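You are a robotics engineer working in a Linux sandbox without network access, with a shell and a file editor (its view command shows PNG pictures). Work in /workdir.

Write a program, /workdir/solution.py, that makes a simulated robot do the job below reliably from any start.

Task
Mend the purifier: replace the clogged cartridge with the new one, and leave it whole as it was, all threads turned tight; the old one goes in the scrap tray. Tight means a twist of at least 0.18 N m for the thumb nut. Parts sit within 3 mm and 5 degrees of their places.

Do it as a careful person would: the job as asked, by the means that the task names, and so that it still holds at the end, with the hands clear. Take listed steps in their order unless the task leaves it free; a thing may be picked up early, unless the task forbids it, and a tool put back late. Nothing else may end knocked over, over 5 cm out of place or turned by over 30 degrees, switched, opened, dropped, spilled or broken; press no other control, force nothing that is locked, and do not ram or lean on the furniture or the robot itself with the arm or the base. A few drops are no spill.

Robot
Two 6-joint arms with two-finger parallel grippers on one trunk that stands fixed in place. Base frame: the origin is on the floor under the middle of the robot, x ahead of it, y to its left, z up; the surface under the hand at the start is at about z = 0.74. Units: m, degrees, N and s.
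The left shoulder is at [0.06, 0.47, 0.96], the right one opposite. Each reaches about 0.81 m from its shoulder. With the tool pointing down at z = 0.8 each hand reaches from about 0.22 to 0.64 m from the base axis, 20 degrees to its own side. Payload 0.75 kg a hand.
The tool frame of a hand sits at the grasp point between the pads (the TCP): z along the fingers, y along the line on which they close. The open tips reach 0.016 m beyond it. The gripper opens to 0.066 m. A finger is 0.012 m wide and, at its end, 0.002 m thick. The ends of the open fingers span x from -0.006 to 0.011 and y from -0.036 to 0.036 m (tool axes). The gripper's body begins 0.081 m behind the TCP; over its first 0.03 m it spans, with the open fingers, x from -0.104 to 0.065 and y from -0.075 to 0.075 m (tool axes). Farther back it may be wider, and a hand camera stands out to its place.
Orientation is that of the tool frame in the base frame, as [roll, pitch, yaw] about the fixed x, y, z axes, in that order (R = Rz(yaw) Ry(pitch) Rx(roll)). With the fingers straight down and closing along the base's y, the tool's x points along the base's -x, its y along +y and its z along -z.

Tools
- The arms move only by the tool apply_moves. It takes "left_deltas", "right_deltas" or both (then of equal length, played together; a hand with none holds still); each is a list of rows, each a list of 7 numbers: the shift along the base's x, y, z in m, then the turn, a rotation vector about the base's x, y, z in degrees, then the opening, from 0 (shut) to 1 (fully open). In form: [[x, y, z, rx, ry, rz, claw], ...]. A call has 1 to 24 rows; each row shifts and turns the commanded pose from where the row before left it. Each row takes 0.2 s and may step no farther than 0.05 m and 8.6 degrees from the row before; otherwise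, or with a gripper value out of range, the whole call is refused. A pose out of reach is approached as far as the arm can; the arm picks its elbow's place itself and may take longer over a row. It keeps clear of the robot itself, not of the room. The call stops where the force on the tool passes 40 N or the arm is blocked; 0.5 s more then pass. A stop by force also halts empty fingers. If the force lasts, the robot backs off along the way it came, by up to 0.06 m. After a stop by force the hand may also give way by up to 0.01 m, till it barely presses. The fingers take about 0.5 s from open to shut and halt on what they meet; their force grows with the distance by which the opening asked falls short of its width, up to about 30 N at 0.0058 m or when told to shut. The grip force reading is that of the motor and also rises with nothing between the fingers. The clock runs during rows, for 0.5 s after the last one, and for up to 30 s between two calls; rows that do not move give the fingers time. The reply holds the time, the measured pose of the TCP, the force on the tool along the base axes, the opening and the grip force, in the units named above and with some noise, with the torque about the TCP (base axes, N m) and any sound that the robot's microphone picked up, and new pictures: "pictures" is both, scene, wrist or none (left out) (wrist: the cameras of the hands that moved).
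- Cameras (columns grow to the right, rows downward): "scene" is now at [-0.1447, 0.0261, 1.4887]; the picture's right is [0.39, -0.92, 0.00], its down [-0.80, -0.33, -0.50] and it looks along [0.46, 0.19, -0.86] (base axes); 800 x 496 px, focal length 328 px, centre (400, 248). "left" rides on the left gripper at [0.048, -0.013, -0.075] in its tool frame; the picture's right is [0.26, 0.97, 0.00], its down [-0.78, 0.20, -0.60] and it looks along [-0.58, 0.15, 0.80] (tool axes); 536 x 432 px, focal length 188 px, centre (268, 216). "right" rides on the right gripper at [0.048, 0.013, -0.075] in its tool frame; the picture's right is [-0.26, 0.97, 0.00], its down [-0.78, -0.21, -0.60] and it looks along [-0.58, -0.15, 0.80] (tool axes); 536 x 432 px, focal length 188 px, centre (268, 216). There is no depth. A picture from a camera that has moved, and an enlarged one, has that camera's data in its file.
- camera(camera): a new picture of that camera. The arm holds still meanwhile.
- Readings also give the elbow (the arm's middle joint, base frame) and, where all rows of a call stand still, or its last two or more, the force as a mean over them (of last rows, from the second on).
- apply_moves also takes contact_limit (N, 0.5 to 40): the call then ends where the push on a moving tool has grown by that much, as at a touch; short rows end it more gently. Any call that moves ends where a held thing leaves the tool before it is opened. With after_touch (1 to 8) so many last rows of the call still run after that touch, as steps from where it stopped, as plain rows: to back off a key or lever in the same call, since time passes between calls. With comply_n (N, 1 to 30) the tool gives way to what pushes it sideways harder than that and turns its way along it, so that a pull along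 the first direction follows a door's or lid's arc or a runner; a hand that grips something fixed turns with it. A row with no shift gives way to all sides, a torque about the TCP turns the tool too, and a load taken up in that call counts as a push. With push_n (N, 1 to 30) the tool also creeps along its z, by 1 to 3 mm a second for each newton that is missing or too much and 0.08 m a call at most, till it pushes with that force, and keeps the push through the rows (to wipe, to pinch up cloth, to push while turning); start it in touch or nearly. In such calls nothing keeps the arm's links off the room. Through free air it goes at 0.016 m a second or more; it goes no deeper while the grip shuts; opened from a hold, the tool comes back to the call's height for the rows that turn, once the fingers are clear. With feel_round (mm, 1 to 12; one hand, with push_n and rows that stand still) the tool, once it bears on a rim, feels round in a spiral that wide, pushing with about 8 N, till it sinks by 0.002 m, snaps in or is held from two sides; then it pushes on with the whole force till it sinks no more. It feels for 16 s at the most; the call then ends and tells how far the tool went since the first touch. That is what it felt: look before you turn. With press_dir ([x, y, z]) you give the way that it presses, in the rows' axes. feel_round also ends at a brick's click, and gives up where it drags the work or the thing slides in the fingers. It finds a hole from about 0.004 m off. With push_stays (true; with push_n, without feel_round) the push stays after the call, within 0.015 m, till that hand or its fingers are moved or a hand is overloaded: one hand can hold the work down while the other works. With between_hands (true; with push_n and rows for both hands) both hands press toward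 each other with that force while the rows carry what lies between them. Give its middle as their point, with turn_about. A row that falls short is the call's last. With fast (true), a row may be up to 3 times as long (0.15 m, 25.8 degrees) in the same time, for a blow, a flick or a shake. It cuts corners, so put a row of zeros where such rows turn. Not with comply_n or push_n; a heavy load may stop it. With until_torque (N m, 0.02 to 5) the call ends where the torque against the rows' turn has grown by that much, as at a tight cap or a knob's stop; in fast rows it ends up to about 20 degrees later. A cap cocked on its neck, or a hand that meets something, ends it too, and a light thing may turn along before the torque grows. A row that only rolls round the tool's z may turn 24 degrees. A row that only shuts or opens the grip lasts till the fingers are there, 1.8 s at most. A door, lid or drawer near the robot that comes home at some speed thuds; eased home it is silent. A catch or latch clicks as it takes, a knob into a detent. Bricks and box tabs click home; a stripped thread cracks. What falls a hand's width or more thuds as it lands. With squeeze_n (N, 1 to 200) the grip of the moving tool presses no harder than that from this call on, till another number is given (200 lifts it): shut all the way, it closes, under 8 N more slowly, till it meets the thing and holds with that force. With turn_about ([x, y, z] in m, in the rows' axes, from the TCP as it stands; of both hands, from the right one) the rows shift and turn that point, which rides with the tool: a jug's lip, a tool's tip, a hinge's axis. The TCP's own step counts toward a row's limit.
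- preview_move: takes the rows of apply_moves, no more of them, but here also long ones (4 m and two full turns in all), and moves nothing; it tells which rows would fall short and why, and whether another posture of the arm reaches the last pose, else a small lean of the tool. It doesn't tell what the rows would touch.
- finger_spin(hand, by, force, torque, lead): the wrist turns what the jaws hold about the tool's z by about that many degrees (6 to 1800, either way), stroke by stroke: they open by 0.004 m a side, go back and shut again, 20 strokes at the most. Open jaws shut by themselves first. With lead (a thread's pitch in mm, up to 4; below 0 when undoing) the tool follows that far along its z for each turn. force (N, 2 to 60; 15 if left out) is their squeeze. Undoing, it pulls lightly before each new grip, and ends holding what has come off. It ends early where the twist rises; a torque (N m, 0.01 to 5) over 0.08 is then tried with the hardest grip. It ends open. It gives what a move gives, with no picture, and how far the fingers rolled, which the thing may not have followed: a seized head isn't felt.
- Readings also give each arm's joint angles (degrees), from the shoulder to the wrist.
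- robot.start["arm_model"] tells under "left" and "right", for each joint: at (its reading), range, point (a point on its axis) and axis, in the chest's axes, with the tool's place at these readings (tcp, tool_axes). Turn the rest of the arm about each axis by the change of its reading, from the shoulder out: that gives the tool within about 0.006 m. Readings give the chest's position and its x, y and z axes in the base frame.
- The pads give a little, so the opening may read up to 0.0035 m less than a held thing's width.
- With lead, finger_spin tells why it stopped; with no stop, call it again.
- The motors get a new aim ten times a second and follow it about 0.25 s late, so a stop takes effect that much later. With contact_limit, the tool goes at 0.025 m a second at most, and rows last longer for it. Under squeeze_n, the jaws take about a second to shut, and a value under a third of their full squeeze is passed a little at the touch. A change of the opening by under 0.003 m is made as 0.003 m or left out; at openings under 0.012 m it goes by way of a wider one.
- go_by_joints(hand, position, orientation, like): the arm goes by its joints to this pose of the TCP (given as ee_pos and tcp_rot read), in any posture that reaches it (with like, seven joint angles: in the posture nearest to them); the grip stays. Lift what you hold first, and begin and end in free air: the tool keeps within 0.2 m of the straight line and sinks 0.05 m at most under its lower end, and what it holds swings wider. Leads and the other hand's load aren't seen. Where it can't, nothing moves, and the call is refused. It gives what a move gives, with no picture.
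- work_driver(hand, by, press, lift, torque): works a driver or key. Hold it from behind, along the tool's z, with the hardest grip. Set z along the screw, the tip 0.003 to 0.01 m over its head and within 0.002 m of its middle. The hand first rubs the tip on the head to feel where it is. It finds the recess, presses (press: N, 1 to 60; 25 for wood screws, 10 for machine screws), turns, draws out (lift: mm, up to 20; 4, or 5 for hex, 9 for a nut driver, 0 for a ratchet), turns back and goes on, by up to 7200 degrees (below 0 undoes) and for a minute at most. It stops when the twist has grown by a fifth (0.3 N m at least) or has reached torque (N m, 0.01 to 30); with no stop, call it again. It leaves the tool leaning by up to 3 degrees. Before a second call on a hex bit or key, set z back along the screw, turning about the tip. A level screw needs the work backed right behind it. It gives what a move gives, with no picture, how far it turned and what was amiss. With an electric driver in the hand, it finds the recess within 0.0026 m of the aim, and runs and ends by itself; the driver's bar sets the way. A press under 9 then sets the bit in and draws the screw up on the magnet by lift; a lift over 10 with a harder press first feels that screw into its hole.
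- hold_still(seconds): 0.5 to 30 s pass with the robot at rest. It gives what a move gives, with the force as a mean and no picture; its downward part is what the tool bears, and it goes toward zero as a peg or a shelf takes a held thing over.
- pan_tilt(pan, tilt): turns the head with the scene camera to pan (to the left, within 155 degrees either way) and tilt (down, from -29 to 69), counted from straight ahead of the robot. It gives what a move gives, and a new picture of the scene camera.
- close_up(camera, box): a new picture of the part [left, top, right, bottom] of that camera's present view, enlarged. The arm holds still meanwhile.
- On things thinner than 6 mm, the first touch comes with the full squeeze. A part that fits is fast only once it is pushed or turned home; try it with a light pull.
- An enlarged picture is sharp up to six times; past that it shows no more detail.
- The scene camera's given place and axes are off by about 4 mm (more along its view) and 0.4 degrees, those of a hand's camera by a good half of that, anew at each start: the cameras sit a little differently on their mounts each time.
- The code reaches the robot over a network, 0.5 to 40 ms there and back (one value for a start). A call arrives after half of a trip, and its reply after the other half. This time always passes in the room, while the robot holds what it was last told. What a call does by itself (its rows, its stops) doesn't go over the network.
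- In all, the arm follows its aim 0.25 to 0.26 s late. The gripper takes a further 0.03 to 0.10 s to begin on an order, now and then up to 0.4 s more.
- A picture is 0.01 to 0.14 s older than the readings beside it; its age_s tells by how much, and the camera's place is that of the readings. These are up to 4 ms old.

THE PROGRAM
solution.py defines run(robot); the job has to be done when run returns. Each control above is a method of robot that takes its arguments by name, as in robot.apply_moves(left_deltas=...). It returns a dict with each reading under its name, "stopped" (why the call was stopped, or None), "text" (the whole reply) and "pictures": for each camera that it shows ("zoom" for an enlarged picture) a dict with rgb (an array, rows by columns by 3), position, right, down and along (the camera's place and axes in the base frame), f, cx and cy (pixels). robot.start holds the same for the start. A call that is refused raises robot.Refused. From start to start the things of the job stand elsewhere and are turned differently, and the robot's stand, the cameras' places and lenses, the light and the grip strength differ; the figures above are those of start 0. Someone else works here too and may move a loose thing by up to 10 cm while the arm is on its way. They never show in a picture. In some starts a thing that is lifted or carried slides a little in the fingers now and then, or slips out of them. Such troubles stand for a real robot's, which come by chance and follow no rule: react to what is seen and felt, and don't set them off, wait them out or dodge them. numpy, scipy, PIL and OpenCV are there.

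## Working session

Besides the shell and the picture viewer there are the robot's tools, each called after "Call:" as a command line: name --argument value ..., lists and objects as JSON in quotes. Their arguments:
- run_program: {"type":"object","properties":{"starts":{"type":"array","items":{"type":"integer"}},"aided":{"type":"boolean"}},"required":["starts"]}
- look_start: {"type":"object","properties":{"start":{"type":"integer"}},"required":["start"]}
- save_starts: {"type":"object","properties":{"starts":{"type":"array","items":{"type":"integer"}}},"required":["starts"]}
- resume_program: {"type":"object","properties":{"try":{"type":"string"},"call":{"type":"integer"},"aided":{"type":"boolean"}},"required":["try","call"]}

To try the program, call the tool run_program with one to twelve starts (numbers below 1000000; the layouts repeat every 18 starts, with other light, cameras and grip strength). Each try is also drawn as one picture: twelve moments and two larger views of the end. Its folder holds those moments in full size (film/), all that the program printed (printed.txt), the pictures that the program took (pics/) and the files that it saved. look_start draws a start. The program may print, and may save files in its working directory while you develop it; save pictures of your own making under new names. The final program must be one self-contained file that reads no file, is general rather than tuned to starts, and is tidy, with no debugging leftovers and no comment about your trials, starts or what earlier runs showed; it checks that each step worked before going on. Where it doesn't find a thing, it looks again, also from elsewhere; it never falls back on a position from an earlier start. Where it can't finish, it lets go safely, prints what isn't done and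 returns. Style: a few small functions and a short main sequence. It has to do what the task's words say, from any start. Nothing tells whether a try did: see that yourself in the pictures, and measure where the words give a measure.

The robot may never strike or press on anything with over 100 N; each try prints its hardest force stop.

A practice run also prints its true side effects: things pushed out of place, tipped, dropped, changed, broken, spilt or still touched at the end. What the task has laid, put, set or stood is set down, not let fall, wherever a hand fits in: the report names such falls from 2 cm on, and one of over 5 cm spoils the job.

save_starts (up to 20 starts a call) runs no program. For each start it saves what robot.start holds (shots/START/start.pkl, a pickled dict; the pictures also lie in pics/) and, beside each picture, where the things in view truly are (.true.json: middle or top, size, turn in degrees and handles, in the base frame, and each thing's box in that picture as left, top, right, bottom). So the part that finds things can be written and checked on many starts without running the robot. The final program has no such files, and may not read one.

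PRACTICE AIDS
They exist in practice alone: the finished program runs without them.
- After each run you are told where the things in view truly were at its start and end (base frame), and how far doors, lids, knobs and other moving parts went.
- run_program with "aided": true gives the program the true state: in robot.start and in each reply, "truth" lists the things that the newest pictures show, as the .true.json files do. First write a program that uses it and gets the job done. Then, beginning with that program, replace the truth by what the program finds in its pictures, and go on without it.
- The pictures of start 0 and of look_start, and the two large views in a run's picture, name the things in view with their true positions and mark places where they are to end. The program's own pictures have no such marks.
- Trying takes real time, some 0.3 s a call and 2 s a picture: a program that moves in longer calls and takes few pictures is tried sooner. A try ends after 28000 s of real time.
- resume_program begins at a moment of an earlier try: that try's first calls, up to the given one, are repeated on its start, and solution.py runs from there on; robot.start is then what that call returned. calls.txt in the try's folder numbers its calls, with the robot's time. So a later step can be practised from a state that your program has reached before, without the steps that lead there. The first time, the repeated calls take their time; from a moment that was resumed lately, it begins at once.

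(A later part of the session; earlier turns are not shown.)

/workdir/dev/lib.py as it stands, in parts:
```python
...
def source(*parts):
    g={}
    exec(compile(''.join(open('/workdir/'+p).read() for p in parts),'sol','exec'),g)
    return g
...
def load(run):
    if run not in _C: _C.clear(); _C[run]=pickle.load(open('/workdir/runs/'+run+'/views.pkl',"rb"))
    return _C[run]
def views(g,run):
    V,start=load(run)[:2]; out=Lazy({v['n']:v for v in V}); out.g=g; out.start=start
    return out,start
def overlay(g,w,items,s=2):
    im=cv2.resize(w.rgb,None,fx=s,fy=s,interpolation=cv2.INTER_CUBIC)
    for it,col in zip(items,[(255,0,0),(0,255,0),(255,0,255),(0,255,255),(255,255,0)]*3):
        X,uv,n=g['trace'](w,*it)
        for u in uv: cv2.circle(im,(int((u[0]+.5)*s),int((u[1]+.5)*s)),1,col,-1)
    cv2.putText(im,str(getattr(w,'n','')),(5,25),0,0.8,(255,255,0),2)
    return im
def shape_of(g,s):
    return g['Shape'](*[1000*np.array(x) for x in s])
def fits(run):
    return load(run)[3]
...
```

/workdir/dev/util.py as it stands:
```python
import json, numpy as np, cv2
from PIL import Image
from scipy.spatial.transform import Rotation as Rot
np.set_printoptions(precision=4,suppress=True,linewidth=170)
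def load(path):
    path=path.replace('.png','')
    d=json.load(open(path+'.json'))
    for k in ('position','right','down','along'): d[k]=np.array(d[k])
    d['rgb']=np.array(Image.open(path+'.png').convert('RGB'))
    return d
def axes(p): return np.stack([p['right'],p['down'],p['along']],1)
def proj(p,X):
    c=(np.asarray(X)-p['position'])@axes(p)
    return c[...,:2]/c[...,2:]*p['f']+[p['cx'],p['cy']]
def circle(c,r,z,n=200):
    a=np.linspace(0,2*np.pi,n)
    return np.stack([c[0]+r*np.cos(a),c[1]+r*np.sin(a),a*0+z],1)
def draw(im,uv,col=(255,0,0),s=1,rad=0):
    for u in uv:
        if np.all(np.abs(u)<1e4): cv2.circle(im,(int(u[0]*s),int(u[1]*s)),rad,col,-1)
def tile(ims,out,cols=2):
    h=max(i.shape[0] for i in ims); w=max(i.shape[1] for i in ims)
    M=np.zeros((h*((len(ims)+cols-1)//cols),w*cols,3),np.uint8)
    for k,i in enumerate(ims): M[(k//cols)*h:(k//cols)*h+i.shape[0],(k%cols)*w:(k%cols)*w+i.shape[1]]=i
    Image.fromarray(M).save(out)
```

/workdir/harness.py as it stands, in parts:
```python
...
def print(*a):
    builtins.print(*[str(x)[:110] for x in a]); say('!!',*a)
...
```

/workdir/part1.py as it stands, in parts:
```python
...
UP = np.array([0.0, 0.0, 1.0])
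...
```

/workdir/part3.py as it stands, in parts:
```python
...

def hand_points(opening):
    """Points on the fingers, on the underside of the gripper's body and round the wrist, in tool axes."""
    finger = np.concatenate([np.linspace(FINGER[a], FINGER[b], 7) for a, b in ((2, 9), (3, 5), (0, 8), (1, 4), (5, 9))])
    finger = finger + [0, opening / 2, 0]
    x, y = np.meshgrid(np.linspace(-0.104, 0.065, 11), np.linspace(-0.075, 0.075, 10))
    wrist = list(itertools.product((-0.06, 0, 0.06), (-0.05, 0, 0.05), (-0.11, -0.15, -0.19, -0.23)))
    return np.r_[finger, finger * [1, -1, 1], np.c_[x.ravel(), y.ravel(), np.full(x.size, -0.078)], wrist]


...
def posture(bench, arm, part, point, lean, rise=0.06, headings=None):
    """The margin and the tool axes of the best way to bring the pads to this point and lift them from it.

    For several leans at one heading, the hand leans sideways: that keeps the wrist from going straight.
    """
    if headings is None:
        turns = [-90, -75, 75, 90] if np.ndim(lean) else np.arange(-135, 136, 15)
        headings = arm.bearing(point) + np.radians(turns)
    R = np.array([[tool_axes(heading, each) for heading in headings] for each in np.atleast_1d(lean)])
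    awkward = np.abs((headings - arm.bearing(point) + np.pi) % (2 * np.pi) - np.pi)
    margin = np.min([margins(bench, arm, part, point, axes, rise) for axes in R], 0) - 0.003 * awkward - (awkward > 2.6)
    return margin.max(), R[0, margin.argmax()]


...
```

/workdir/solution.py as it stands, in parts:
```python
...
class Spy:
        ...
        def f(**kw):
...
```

```bash
cd /workdir; for s in 181 186 188 194; do echo "== $s"; grep -E '^(!!|< find|> lay|RECOV)' runs/022_start$s/out.txt | tail -n +3 | python -c "
import sys,re
for l in sys.stdin:
    l=l.strip()
    if l.startswith('< find'):
        n=[float(x) for x in re.findall(r'-?\d+\.?\d*(?:e-?\d+)?',l.replace('float64',''))]
        print('  find',[round(x*1000) for x in n[:3]],'ax',[round(x,2) for x in n[3:6]],'UP' if 'True' in l else '',n[6:11] if 'ring' not in l else n[6:])
    else: print(l[:70])
"; done
```

```text
== 181
!! Mishap: the thumb nut slipped out of the fingers
  find [356, 116, 734] ax [0.0, -0.0, 1.0] UP [0.356, 0.039, 0.879, -126.0, 0.0]
!! Mishap: the thumb nut is not where it was
  find [357, 116, 730] ax [0.0, 0.0, 1.0] UP [0.356, 0.039, 0.879, -126.0, 0.0]
> lay  left
!! Mishap: the thumb nut slipped out of the fingers
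  find [491, 284, 737] ax [-0.0, 0.0, 1.0] UP [0.356, 0.039, 0.879, -126.0, 0.0]
> lay  left
  find [530, 190, 737] ax [0.0, 0.0, 1.0] UP [0.356, 0.039, 0.879, -126.0, 0.0]
> lay  left
  find [551, 212, 737] ax [0.0, 0.0, 1.0]  [0.356, 0.039, 0.879, -126.0, 0.0]
RECOVERED 0
!! Mishap: the thumb nut slipped out of the fingers
  find [338, 182, 735] ax [0.0, 0.0, 1.0]  [0.356, 0.039, 0.879, -126.0, 0.0]
RECOVERED 1
!! Mishap: the thumb nut slipped out of the fingers
  find [380, 277, 754] ax [-1.0, 0.06, -0.0]  [0.356, 0.039, 0.879, -126.0, 0.0]
> lay  left
  find [489, 289, 755] ax [-0.12, -0.99, -0.0]  [0.356, 0.039, 0.879, -126.0, 0.0]
> lay  left
!! Mishap: the thumb nut slipped out of the fingers
  find [486, 289, 754] ax [-0.37, -0.93, -0.0]  [0.356, 0.039, 0.879, -126.0, 0.0]
> lay  left
  find [347, 288, 755] ax [-0.35, -0.94, -0.0]  [0.356, 0.039, 0.879, -126.0, 0.0]
> lay  left
  find [352, 280, 735] ax [-0.0, 0.0, 1.0]  [0.356, 0.039, 0.879, -126.0, 0.0]
RECOVERED 2
> lay  left
  find [309, 209, 737] ax [-0.0, 0.0, 1.0]  [0.356, 0.039, 0.849, -126.0, 0.0]
!! Mishap: row 1 steps farther than a row can; nothing moved
  find [309, 209, 738] ax [-0.0, 0.0, 1.0]  [0.356, 0.039, 0.849, -126.0, 0.0]
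RECOVERED block
!! Mishap: the carbon block slipped out of the fingers
  find [246, 201, 737] ax [-0.0, 0.0, 1.0]  [0.356, 0.039, 0.849, -126.0, 0.0]
RECOVERED block
> lay  left
  find [308, 220, 740] ax [0.0, 0.0, 1.0]  []
!! Mishap: row 1 steps farther than a row can; nothing moved
  find [308, 220, 740] ax [0.0, 0.0, 1.0]  []
RECOVERED ring
== 186
!! Mishap: the thumb nut slipped out of the fingers
  find [292, -460, 740] ax [-0.0, 0.0, 1.0] UP [0.284, -0.464, 0.747, 115.0, 180.0]
> lay  right
  find [319, -548, 740] ax [-0.0, -0.0, 1.0] UP [0.309, -0.552, 0.747, 169.0, 180.0]
> lay  right
  find [307, -572, 738] ax [-0.0, 0.0, 1.0]  [0.298, -0.575, 0.747, 133.0, 0.0]
RECOVERED 0
!! Mishap: the thumb nut slipped out of the fingers
  find [318, -468, 738] ax [-0.0, -0.0, 1.0]  [0.309, -0.471, 0.747, 101.0, 0.0]
RECOVERED 1
!! Mishap: the thumb nut slipped out of the fingers
  find [252, -605, 739] ax [-0.0, -0.0, 1.0]  [0.244, -0.608, 0.747, -174.0, 0.0]
RECOVERED 2
> lay  right
  find [380, -549, 740] ax [-0.0, 0.0, 1.0]  [0.37, -0.553, 0.751, -171.0, 0.0]
> lay  right
!! Mishap: tipped on purpose
  find [385, -552, 758] ax [-0.01, 1.0, 0.0]  [0.375, -0.545, 0.76, -179.0, 90.0]
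> lay  right
  find [504, -549, 759] ax [-0.11, 0.99, -0.0]  [0.494, -0.544, 0.76, 6.0, 90.0]
> lay  right
  find [499, -531, 741] ax [-0.0, 0.0, 1.0]  [0.49, -0.537, 0.751, -2.0, 0.0]
RECOVERED block
> lay  right
  find [379, -549, 742] ax [0.0, -0.0, 1.0]  [0.413, -0.05, 0.766, -92.0, 0.0, 0.37, -0.553, 0.744, -171.0, 0.0]
> lay  right
!! Mishap: tipped on purpose
  find [382, -561, 742] ax [-0.0, 0.0, 1.0]  [0.413, -0.05, 0.766, -92.0, 0.0, 0.372, -0.566, 0.744, -171.0, 0.0]
RECOVERED ring
== 188
!! Mishap: the thumb nut slipped out of the fingers
  find [343, 281, 743] ax [-0.0, 0.0, 1.0] UP [0.334, 0.28, 0.757, -75.0, 180.0]
> lay  left
  find [489, 329, 736] ax [-0.0, 0.0, 1.0] UP [0.477, 0.331, 0.747, -135.0, 180.0]
!! Mishap: the thumb nut is not where it was
  find [512, 240, 742] ax [0.0, -0.0, 1.0] UP [0.499, 0.241, 0.747, -141.0, 180.0]
> lay  left
  find [489, 317, 738] ax [-0.0, 0.0, 1.0] UP [0.478, 0.319, 0.747, 152.0, 180.0]
> lay  left
  find [497, 345, 736] ax [-0.0, 0.0, 1.0]  [0.485, 0.347, 0.747, 178.0, 0.0]
RECOVERED 0
!! Mishap: the thumb nut slipped out of the fingers
  find [480, 281, 738] ax [-0.0, -0.0, 1.0] UP [0.467, 0.283, 0.747, 169.0, 180.0]
> lay  left
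  find [511, 339, 737] ax [-0.0, 0.0, 1.0] UP [0.499, 0.341, 0.747, 88.0, 180.0]
> lay  left
  find [514, 357, 751] ax [-0.24, -0.97, -0.0]  [0.5, 0.351, 0.754, 163.0, 90.0]
> lay  left
  find [511, 340, 736] ax [-0.0, 0.0, 1.0]  [0.498, 0.342, 0.747, -120.0, 0.0]
RECOVERED 0
!! Mishap: the thumb nut slipped out of the fingers
  find [550, 291, 733] ax [0.0, 0.0, 1.0] UP [0.538, 0.29, 0.747, 22.0, 180.0]
> lay  left
  find [478, 328, 737] ax [-0.0, -0.0, 1.0] UP [0.467, 0.33, 0.747, -66.0, 180.0]
> lay  left
  find [490, 358, 735] ax [-0.0, 0.0, 1.0]  [0.478, 0.359, 0.747, 26.0, 0.0]
RECOVERED 1
!! Mishap: the thumb nut slipped out of the fingers
  find [476, 297, 737] ax [-0.0, 0.0, 1.0]  [0.464, 0.299, 0.747, -55.0, 0.0]
RECOVERED 2
> lay  left
  find [550, 326, 742] ax [-0.0, 0.0, 1.0]  [0.538, 0.328, 0.751, 18.0, 0.0]
> lay  left
!! Mishap: tipped on purpose
  find [547, 328, 760] ax [-0.02, 1.0, -0.0]  [0.535, 0.34, 0.76, 0.0, 90.0]
> lay  left
  find [348, 330, 759] ax [0.17, 0.99, -0.0]  [0.339, 0.343, 0.76, 169.0, 90.0]
> lay  left
  find [349, 335, 739] ax [-0.0, 0.0, 1.0]  [0.338, 0.337, 0.751, -176.0, 0.0]
RECOVERED block
> lay  left
  find [550, 328, 744] ax [-0.0, 0.0, 1.0]  [0.416, 0.096, 0.766, -25.0, 0.0, 0.538, 0.33, 0.744, -172.0, 0.0]
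> lay  left
!! Mishap: tipped on purpose
  find [551, 317, 744] ax [-0.0, 0.0, 1.0]  [0.416, 0.096, 0.766, -25.0, 0.0, 0.539, 0.319, 0.744, -165.0, 0.0]
RECOVERED ring
== 194
!! Mishap: the thumb nut slipped out of the fingers
  find [340, 308, 739] ax [-0.0, 0.0, 1.0] UP [0.34, 0.307, 0.747, -148.0, 180.0]
!! Mishap: the thumb nut is not where it was
  find [340, 308, 736] ax [-0.0, -0.0, 1.0] UP [0.34, 0.307, 0.747, -148.0, 180.0]
!! Mishap: the fingers bear on something before they have the thumb nu
  find [340, 308, 736] ax [-0.0, -0.0, 1.0] UP [0.34, 0.307, 0.747, -148.0, 180.0]
!! Mishap: the fingers bear on something before they have the thumb nu
  find [340, 307, 735] ax [-0.0, 0.0, 1.0] UP [0.34, 0.307, 0.747, -148.0, 180.0]
!! Mishap: the fingers bear on something before they have the thumb nu
  find [340, 308, 738] ax [-0.0, -0.0, 1.0] UP [0.34, 0.307, 0.747, -148.0, 180.0]
> lay  left
  find [270, 342, 733] ax [-0.0, 0.0, 1.0] UP [0.269, 0.34, 0.747, 135.0, 180.0]
> lay  left
  find [278, 360, 753] ax [-0.27, -0.96, -0.0]  [0.275, 0.35, 0.754, 166.0, 90.0]
> lay  left
  find [272, 343, 732] ax [-0.0, 0.0, 1.0]  [0.271, 0.341, 0.747, 178.0, 0.0]
RECOVERED 0
!! Mishap: the thumb nut slipped out of the fingers
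  find [289, 366, 743] ax [-0.0, -0.0, 1.0] UP [0.288, 0.365, 0.747, -64.0, 180.0]
> lay  left
  find [340, 310, 735] ax [-0.0, 0.0, 1.0] UP [0.341, 0.31, 0.747, 5.0, 180.0]
> lay  left
  find [317, 290, 733] ax [-0.0, 0.0, 1.0]  [0.317, 0.29, 0.747, -98.0, 0.0]
!! Mishap: the thumb nut is not where it was
  find [275, 239, 734] ax [0.0, 0.0, 1.0]  [0.276, 0.238, 0.747, -98.0, 0.0]
RECOVERED 1
!! Mishap: the thumb nut slipped out of the fingers
  find [265, 314, 738] ax [-0.0, 0.0, 1.0] UP [0.264, 0.313, 0.747, -165.0, 180.0]
> lay  left
  find [350, 332, 736] ax [-0.0, 0.0, 1.0] UP [0.35, 0.331, 0.747, 131.0, 180.0]
> lay  left
  find [353, 363, 737] ax [-0.0, -0.0, 1.0]  [0.352, 0.362, 0.747, -139.0, 0.0]
RECOVERED 2
> lay  left
  find [282, 331, 739] ax [-0.0, 0.0, 1.0]  [0.282, 0.329, 0.751, -19.0, 0.0]
> lay  left
!! Mishap: tipped on purpose
  find [523, 272, 762] ax [0.17, 0.98, -0.0]  [0.245, 0.295, 0.751, -80.0, 180.0]
!! Mishap: the carbon block is not where it was
  find [518, 264, 760] ax [-0.24, 0.97, 0.0]  [0.245, 0.295, 0.751, -80.0, 180.0]
!! Mishap: the carbon block is not where it was
  find [522, 264, 756] ax [-0.24, 0.97, 0.0]  [0.245, 0.295, 0.751, -80.0, 180.0]
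!! Mishap: the carbon block is not where it was
  find [244, 297, 740] ax [0.0, 0.0, 1.0]  [0.245, 0.295, 0.751, -80.0, 180.0]
RECOVERED block
> lay  left
  find [260, 262, 741] ax [0.0, 0.0, 1.0]  [0.26, 0.26, 0.744, 177.0, 0.0]
!! Mishap: the fingers bear on something before they have the centring
  find [260, 262, 741] ax [0.0, 0.0, 1.0]  [0.26, 0.26, 0.744, 177.0, 0.0]
RECOVERED ring
```

```bash
cd /workdir; grep -h -o -E 'row [0-9]+[^;]*(out of reach|short)[^[]*' runs/022_*/out.txt | sed -E 's/[0-9.]+/N/g' | sort | uniq -c | sort -rn | head; cd dev; python - <<'E'
from lib import *
for run in ('022_start180','022_start181'):
    t=load(run)[2]
    for n,(name,kw,r) in enumerate(t):
        if 'out of reach' in r.get('text',''):
            print(run,n,r['left_ee_pos'],r['left_tcp_rot'],r['left_joint angles'],[l for l in r['text'].split('\n') if 'reach' in l][0][:330])
E
```

```text
022_start180 337 [0.2519, 0.3009, 0.8144] [179.1, -33.8, 64.4] [62.2, 16.0, 0.0, 131.1, -32.4, 58.4, -30.2] left hand out of reach, approached as far as the arm can: row 5 (row 5: the arm would meet the robot's body; short by 0.028 m and 1.0 degrees)
022_start180 340 [0.2523, 0.299, 0.813] [178.5, -33.2, 64.8] [62.2, 16.0, 0.0, 131.1, -32.4, 57.8, -29.8] left hand out of reach, approached as far as the arm can: row 1 (row 1: the arm would meet the robot's body; short by 0.006 m and 0.0 degrees)
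022_start180 341 [0.2519, 0.2995, 0.8126] [178.7, -33.3, 64.8] [62.2, 16.1, 0.0, 131.1, -32.4, 57.8, -29.8] left hand out of reach, approached as far as the arm can: row 1 (row 1: the arm would meet the robot's body; short by 0.009 m and 1.0 degrees)
022_start180 342 [0.2519, 0.2995, 0.8125] [178.7, -33.3, 64.7] [62.2, 16.1, 0.0, 131.1, -32.4, 57.8, -29.8] left hand out of reach, approached as far as the arm can: row 1 (row 1: the arm would meet the robot's body; short by 0.011 m and 1.0 degrees)
022_start181 733 [0.287, 0.189, 0.8042] [177.2, -30.6, 47.0] [66.7, 26.0, 0.0, 113.5, -35.5, 56.8, -43.0] left hand out of reach, approached as far as the arm can: row 5 (row 5: the arm would meet the robot's body; short by 0.023 m and 0.0 degrees)
022_start181 736 [0.2868, 0.1872, 0.8033] [176.7, -30.2, 47.3] [66.7, 26.0, 0.0, 113.5, -35.6, 56.1, -42.7] left hand out of reach, approached as far as the arm can: row 1 (row 1: the arm would meet the robot's body; short by 0.006 m and 0.0 degrees)
022_start181 737 [0.2867, 0.1872, 0.8031] [176.6, -30.2, 47.3] [66.7, 26.0, 0.0, 113.5, -35.6, 56.1, -42.6] left hand out of reach, approached as far as the arm can: row 1 (row 1: the arm would meet the robot's body; short by 0.01 m and 1.0 degrees)
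022_start181 738 [0.2867, 0.1872, 0.803] [176.7, -30.2, 47.3] [66.7, 26.0, 0.0, 113.5, -35.6, 56.1, -42.6] left hand out of reach, approached as far as the arm can: row 1 (row 1: the arm would meet the robot's body; short by 0.012 m and 1.0 degrees)
022_start181 842 [0.2864, 0.1951, 0.8036] [177.2, -30.6, 48.3] [66.2, 25.6, 0.0, 114.4, -35.4, 56.6, -42.1] left hand out of reach, approached as far as the arm can: row 5 (row 5: the arm would meet the robot's body; short by 0.024 m and 0.0 degrees)
022_start181 845 [0.2863, 0.1933, 0.8022] [176.6, -30.1, 48.7] [66.2, 25.6, 0.0, 114.5, -35.4, 55.9, -41.7] left hand out of reach, approached as far as the arm can: row 1 (row 1: the arm would meet the robot's body; short by 0.005 m and 0.0 degrees)
022_start181 846 [0.2862, 0.1936, 0.8017] [176.7, -30.1, 48.6] [66.2, 25.7, 0.0, 114.5, -35.4, 55.9, -41.7] left hand out of reach, approached as far as the arm can: row 1 (row 1: the arm would meet the robot's body; short by 0.011 m and 1.0 degrees)
022_start181 847 [0.2862, 0.1936, 0.8017] [176.7, -30.1, 48.6] [66.2, 25.7, 0.0, 114.5, -35.4, 55.9, -41.7] left hand out of reach, approached as far as the arm can: row 1 (row 1: the arm would meet the robot's body; short by 0.012 m and 1.0 degrees)
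```

```bash
cd /workdir/dev; python - <<'E'
from lib import *
import re
g=source('part1.py','part2.py','part3.py'); UP=g['UP']; ims=[]
for run in ('022_start183','022_start181','022_start194'):
    L=open(f'/workdir/runs/{run}/out.txt').read().split('\n'); i=[k for k,l in enumerate(L) if 'nut is not where' in l][0]; n=int(re.search(r'fit@(\d+)',L[i-1]).group(1)); print(run,L[i-1])
    V,_=views(g,run); f=[f for f in fits(run) if f['n']==n][-1]; w=V[n]; S=shape_of(g,f['shape'])
    ims.append(cv2.resize(overlay(g,w,[(S,f['p'],f['R']),(S,*f['out'][1:])],1),(480,387)))
tile(ims,'/tmp/a.png',3)
E
cat > /tmp/prev.py <<'E'
import numpy as np, pickle
from scipy.spatial.transform import Rotation as Ro
def run(robot):
    s=robot.start; p0=np.array(s['left_ee_pos']); R0=Ro.from_euler('xyz',s['left_tcp_rot'],degrees=True).as_matrix(); out=[]; rng=np.random.default_rng(0)
    for k in range(420):
        x,y=rng.uniform(0.2,0.34),rng.uniform(-0.02,0.5); b=np.arctan2(y-.47,x-.06)
        if np.hypot(x-.06,y-.47)<0.22: continue
        lean=np.radians(rng.choice([-32,-32,43,43,0,0,16])); h=b+np.radians(rng.choice([-90,-75,75,90]) if abs(lean)>.4 else rng.uniform(-135,135))
        R=Ro.from_euler('yz',[-lean,h]).as_matrix()@np.diag([-1.,1,-1])
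        rows=[[*(np.array([x,y,0.95])-p0),*np.degrees(Ro.from_matrix(R@R0.T).as_rotvec()),0.7],[0,0,-0.195,0,0,0,0.7]]
        try: t=robot.preview_move(left_deltas=[[float(v) for v in r] for r in rows])['text']
        except robot.Refused as e: t='REF '+str(e)
        out.append((x,y,h,lean,t))
    pickle.dump(out,open('prev.pkl','wb'))
E
cp /tmp/prev.py /workdir/solution.py
```

```text
022_start183       fit@175 q=0.33 moved=[-3.1, 19.1, -1.3] at=[438.8, 33.6, -1.4] axis=[0.1, 0.1, 1000.0]
022_start181       fit@253 q=0.38 moved=[1.1, -1.8, -3.2] at=[357.6, 114.3, -9.4] axis=[0.2, 0.0, 1000.0]
022_start194       fit@185 q=0.42 moved=[0.1, -0.4, -4.1] at=[340.4, 307.6, -4.7] axis=[0.2, 0.2, 1000.0]
```

View /tmp/a.png

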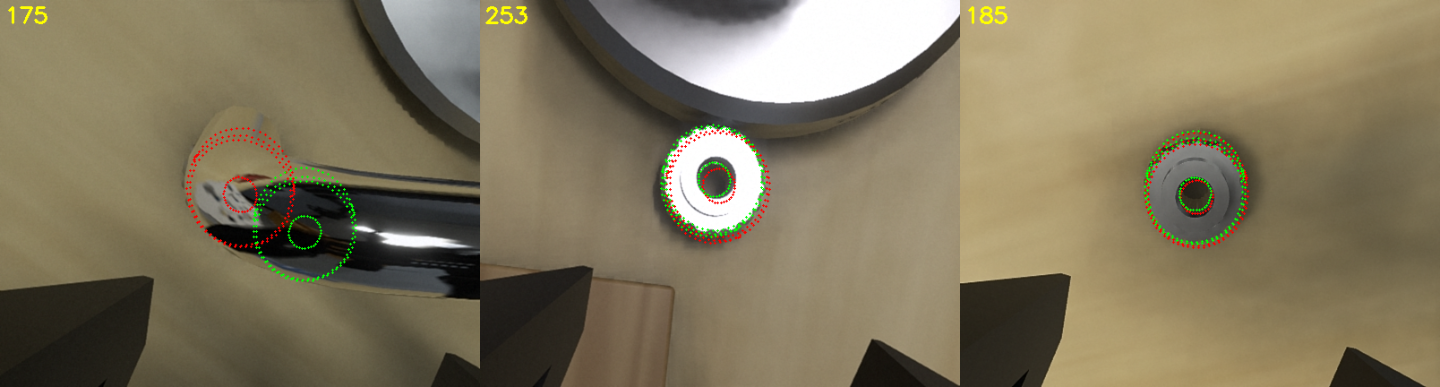

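Call:
run_program --starts '[180]' --aided true

```text
start 180: the program ran to its end; ended at 7 s after 348 calls; force stops 0; side effects: none; picture: runs/023_start180/film.png
truly, at the start (base frame, m): purifier base middle [0.506, 0.182, 0.811], turned -75.0 degrees; centring ring middle [0.504, 0.189, 0.766], turned -75.0 degrees; centring ring middle [0.504, 0.189, 0.834], turned -75.0 degrees; carbon block middle [0.504, 0.189, 0.849], turned -75.0 degrees; clear housing middle [0.504, 0.189, 0.812], turned -75.0 degrees; housing lid middle [0.504, 0.189, 0.864], turned -75.0 degrees; new cartridge middle [0.442, 0.328, 0.78], turned 44.0 degrees; thumb nut middle [0.504, 0.189, 0.879], turned -75.0 degrees; clogged cartridge middle [0.504, 0.189, 0.8], turned -75.0 degrees; filter scrap top [0.411, -0.176, 0.744], turned -96.0 degrees; scrap tray middle [0.411, -0.176, 0.755], turned -96.0 degrees; parts board middle [0.41, 0.337, 0.752], turned -91.0 degrees; leaflet middle [0.608, -0.157, 0.873], turned -90.0 degrees
truly, at the end (base frame, m): purifier base middle [0.506, 0.182, 0.811], turned -75.0 degrees; centring ring middle [0.504, 0.189, 0.766], turned -75.0 degrees; centring ring middle [0.504, 0.189, 0.834], turned -75.0 degrees; carbon block middle [0.504, 0.189, 0.849], turned -75.0 degrees; clear housing middle [0.504, 0.189, 0.812], turned -75.0 degrees; housing lid middle [0.504, 0.189, 0.864], turned -75.0 degrees; new cartridge middle [0.442, 0.328, 0.78], turned 44.0 degrees; thumb nut middle [0.504, 0.189, 0.879], turned -75.0 degrees; clogged cartridge middle [0.504, 0.189, 0.8], turned -75.0 degrees; filter scrap top [0.411, -0.176, 0.744], turned -96.0 degrees; scrap tray middle [0.411, -0.176, 0.755], turned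 -96.0 degrees; parts board middle [0.41, 0.337, 0.752], turned -91.0 degrees; leaflet middle [0.608, -0.157, 0.873], turned -90.0 degrees
```

```bash
cd /workdir/dev; python - <<'E'
from lib import *
import re,collections
g=source('part1.py','part2.py','part3.py'); UP=g['UP']
D=pickle.load(open('/workdir/runs/023_start180/prev.pkl','rb'))
print(collections.Counter(re.sub(r'[\d.]+','N',d[4])[:170] for d in D).most_common(5))
rows=[]
for x,y,h,l,t in D:
    m=re.search(r"row 2[^;]*?robot's body; short by ([\d.]+) m",t); other='short' in t and not m
    if other or "row 1" in t: continue
    rows.append((x,y,h,l,0.755+float(m.group(1)) if m else 0.755,bool(m)))
rows=np.array(rows); print(len(rows),rows[:,5].sum())
for l in np.unique(rows[:,3]):
    r=rows[rows[:,3]==l]; print(round(np.degrees(l)),len(r),r[:,5].sum())
H=g['hand_points'](0.046)
X=np.array([H@g['tool_axes'](h,l).T+[x,y,0.755] for x,y,h,l,z,b in rows]); bad=rows[:,5]>0
res=[]
for cx in np.arange(-0.6,0.11,0.05):
  for cy in np.arange(0,0.35,0.05):
    for top in (0.79,0.81,0.83,0.85,0.87,0.9,0.95):
        d=np.where(X[...,2]<top,np.hypot(X[...,0]-cx,X[...,1]-cy),9).min(1)
        for r in np.unique(d[bad].round(3))+0.001:
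            pred=d<r; res.append((3*(bad&~pred).sum()+(pred&~bad).sum(),(bad&~pred).sum(),cx,cy,top,r))
res.sort(); print(np.array(res[:8]).round(3))
d=np.where(X[...,2]<.87,np.hypot(X[...,0],X[...,1]),9).min(1); print('now missed',(bad&(d>.215)).sum(),'false',(~bad&(d<.215)).sum())
for r in rows[bad][np.argsort(rows[bad][:,1])][::3]: print((r[:2]*1000).round(),np.degrees(r[2:4]).round(),round((r[4]-.74)*1000),end=' | ')
E
```

```text
[('every row is in reach', 232), ("left hand would fall short: row N (row N: the arm would meet the robot's body; short by N m and N degrees; no clear posture reaches the last pose from here; it does with ", 46), ('left hand would fall short: row N, N (row N: the arm would meet the other arm; short by N m and N degrees; another posture of the arm reaches the last pose)', 26), ("left hand would fall short: row N (row N: the arm would meet the robot's body; short by N m and N degrees; no clear posture reaches the last pose from here)", 24), ('left hand would fall short: row N, N (row N: the arm would meet the other arm; short by N m and N degrees; no clear posture reaches the last pose from here; it does with ', 6)]
306 74.0
-32 90 23.0
0 87 21.0
16 40 11.0
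43 89 19.0
[[28.     3.    -0.55   0.15   0.81   0.742]
 [28.     5.    -0.55   0.05   0.85   0.713]
 [29.     3.    -0.6    0.15   0.81   0.792]
 [30.     3.    -0.6    0.1    0.85   0.766]
 [30.     5.    -0.6    0.05   0.85   0.763]
 [30.     5.    -0.55   0.05   0.85   0.714]
 [30.     6.    -0.6    0.1    0.79   0.792]
 [30.     6.    -0.55   0.1    0.79   0.742]]
now missed 17 false 37
[280. -17.] [24. 43.] 18 | [228.  -2.] [61.  0.] 71 | [232.   7.] [ 5. 43.] 82 | [223.  26.] [-122.   16.] 71 | [221.  29.] [57. 16.] 89 | [312.  44.] [-149.  -32.] 54 | [284.  56.] [-152.  -32.] 63 | [294.  81.] [16. 43.] 19 | [255. 101.] [13. 43.] 82 | [213. 106.] [15.  0.] 54 | [290. 120.] [18. 43.] 19 | [228. 134.] [-38.  16.] 71 | [221. 157.] [-153.  -32.] 78 | [201. 170.] [-155.  -32.] 92 | [208. 178.] [-82.   0.] 108 | [220. 191.] [51.  0.] 84 | [281. 201.] [-126.  -32.] 52 | [212. 213.] [-116.    0.] 105 | [224. 237.] [35.  0.] 59 | [216. 243.] [-145.  -32.] 84 | [223. 261.] [-127.  -32.] 87 | [202. 273.] [-144.  -32.] 98 | [224. 280.] [26. 43.] 87 | [252. 295.] [-132.  -32.] 65 | [242. 329.] [-119.    0.] 42 | 
```

```bash
cd /workdir/dev; python - <<'E'
from lib import *
import re,collections
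g=source('part1.py','part2.py','part3.py'); UP=g['UP']
D=pickle.load(open('/workdir/runs/023_start180/prev.pkl','rb'))
rows=[]
for x,y,h,l,t in D:
    m=re.search(r"row 2[^;]*?robot's body; short by ([\d.]+) m",t); other='short' in t and not m
    if other or "row 1" in t: continue
    rows.append((x,y,h,l,0.755+float(m.group(1)) if m else 0.755,bool(m)))
rows=np.array(rows)
H=g['hand_points'](0.046)
X=np.array([H@g['tool_axes'](h,l).T+[x,y,0.755] for x,y,h,l,z,b in rows]); bad=rows[:,5]>0
def margin(c): return np.maximum(np.hypot(X[...,0]-c[0],X[...,1]-c[1])-c[2],X[...,2]-c[3]).min(1)
m0=margin((0,0,.215,.87)); res=[]
for cx in (-.5,-1,-2,-4):
    for front in np.arange(0.12,0.23,0.01):
        for top in (0.78,0.79,0.80,0.81,0.82,0.83,.85):
            m=np.minimum(m0,margin((cx,0,front-cx,top))); pred=m<0.005
            res.append((4*(bad&~pred).sum()+(pred&~bad).sum(),(bad&~pred).sum(),cx,front,top))
res.sort(); print(np.array(res[:8]).round(3))
_,_,cx,front,top=res[0]; m=np.minimum(m0,margin((cx,0,front-cx,top)))
for r,k in zip(rows[bad&(m>0)],m[bad&(m>0)]): print((r[:2]*1000).round(),np.degrees(r[2:4]).round(),round((r[4]-.74)*1000),round(k*1000))
E
```

```text
[[53.    1.   -0.5   0.2   0.83]
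 [56.    0.   -1.    0.19  0.85]
 [56.    1.   -1.    0.19  0.83]
 [56.    2.   -4.    0.18  0.81]
 [56.    2.   -2.    0.19  0.81]
 [57.    2.   -4.    0.18  0.82]
 [57.    4.   -1.    0.16  0.85]
 [58.    1.   -0.5   0.2   0.85]]
[242. 329.] [-119.    0.] 42 3
[227. 254.] [-46.   0.] 65 3
[259. 285.] [74. 16.] 19 1
[203. 175.] [-139.   43.] 109 3
[229. 306.] [-129.    0.] 64 3
[200. 231.] [-135.   43.] 111 15
[273. 366.] [49. 43.] 48 2
[241. 246.] [-120.    0.] 44 3
[224. 237.] [35.  0.] 59 3
```

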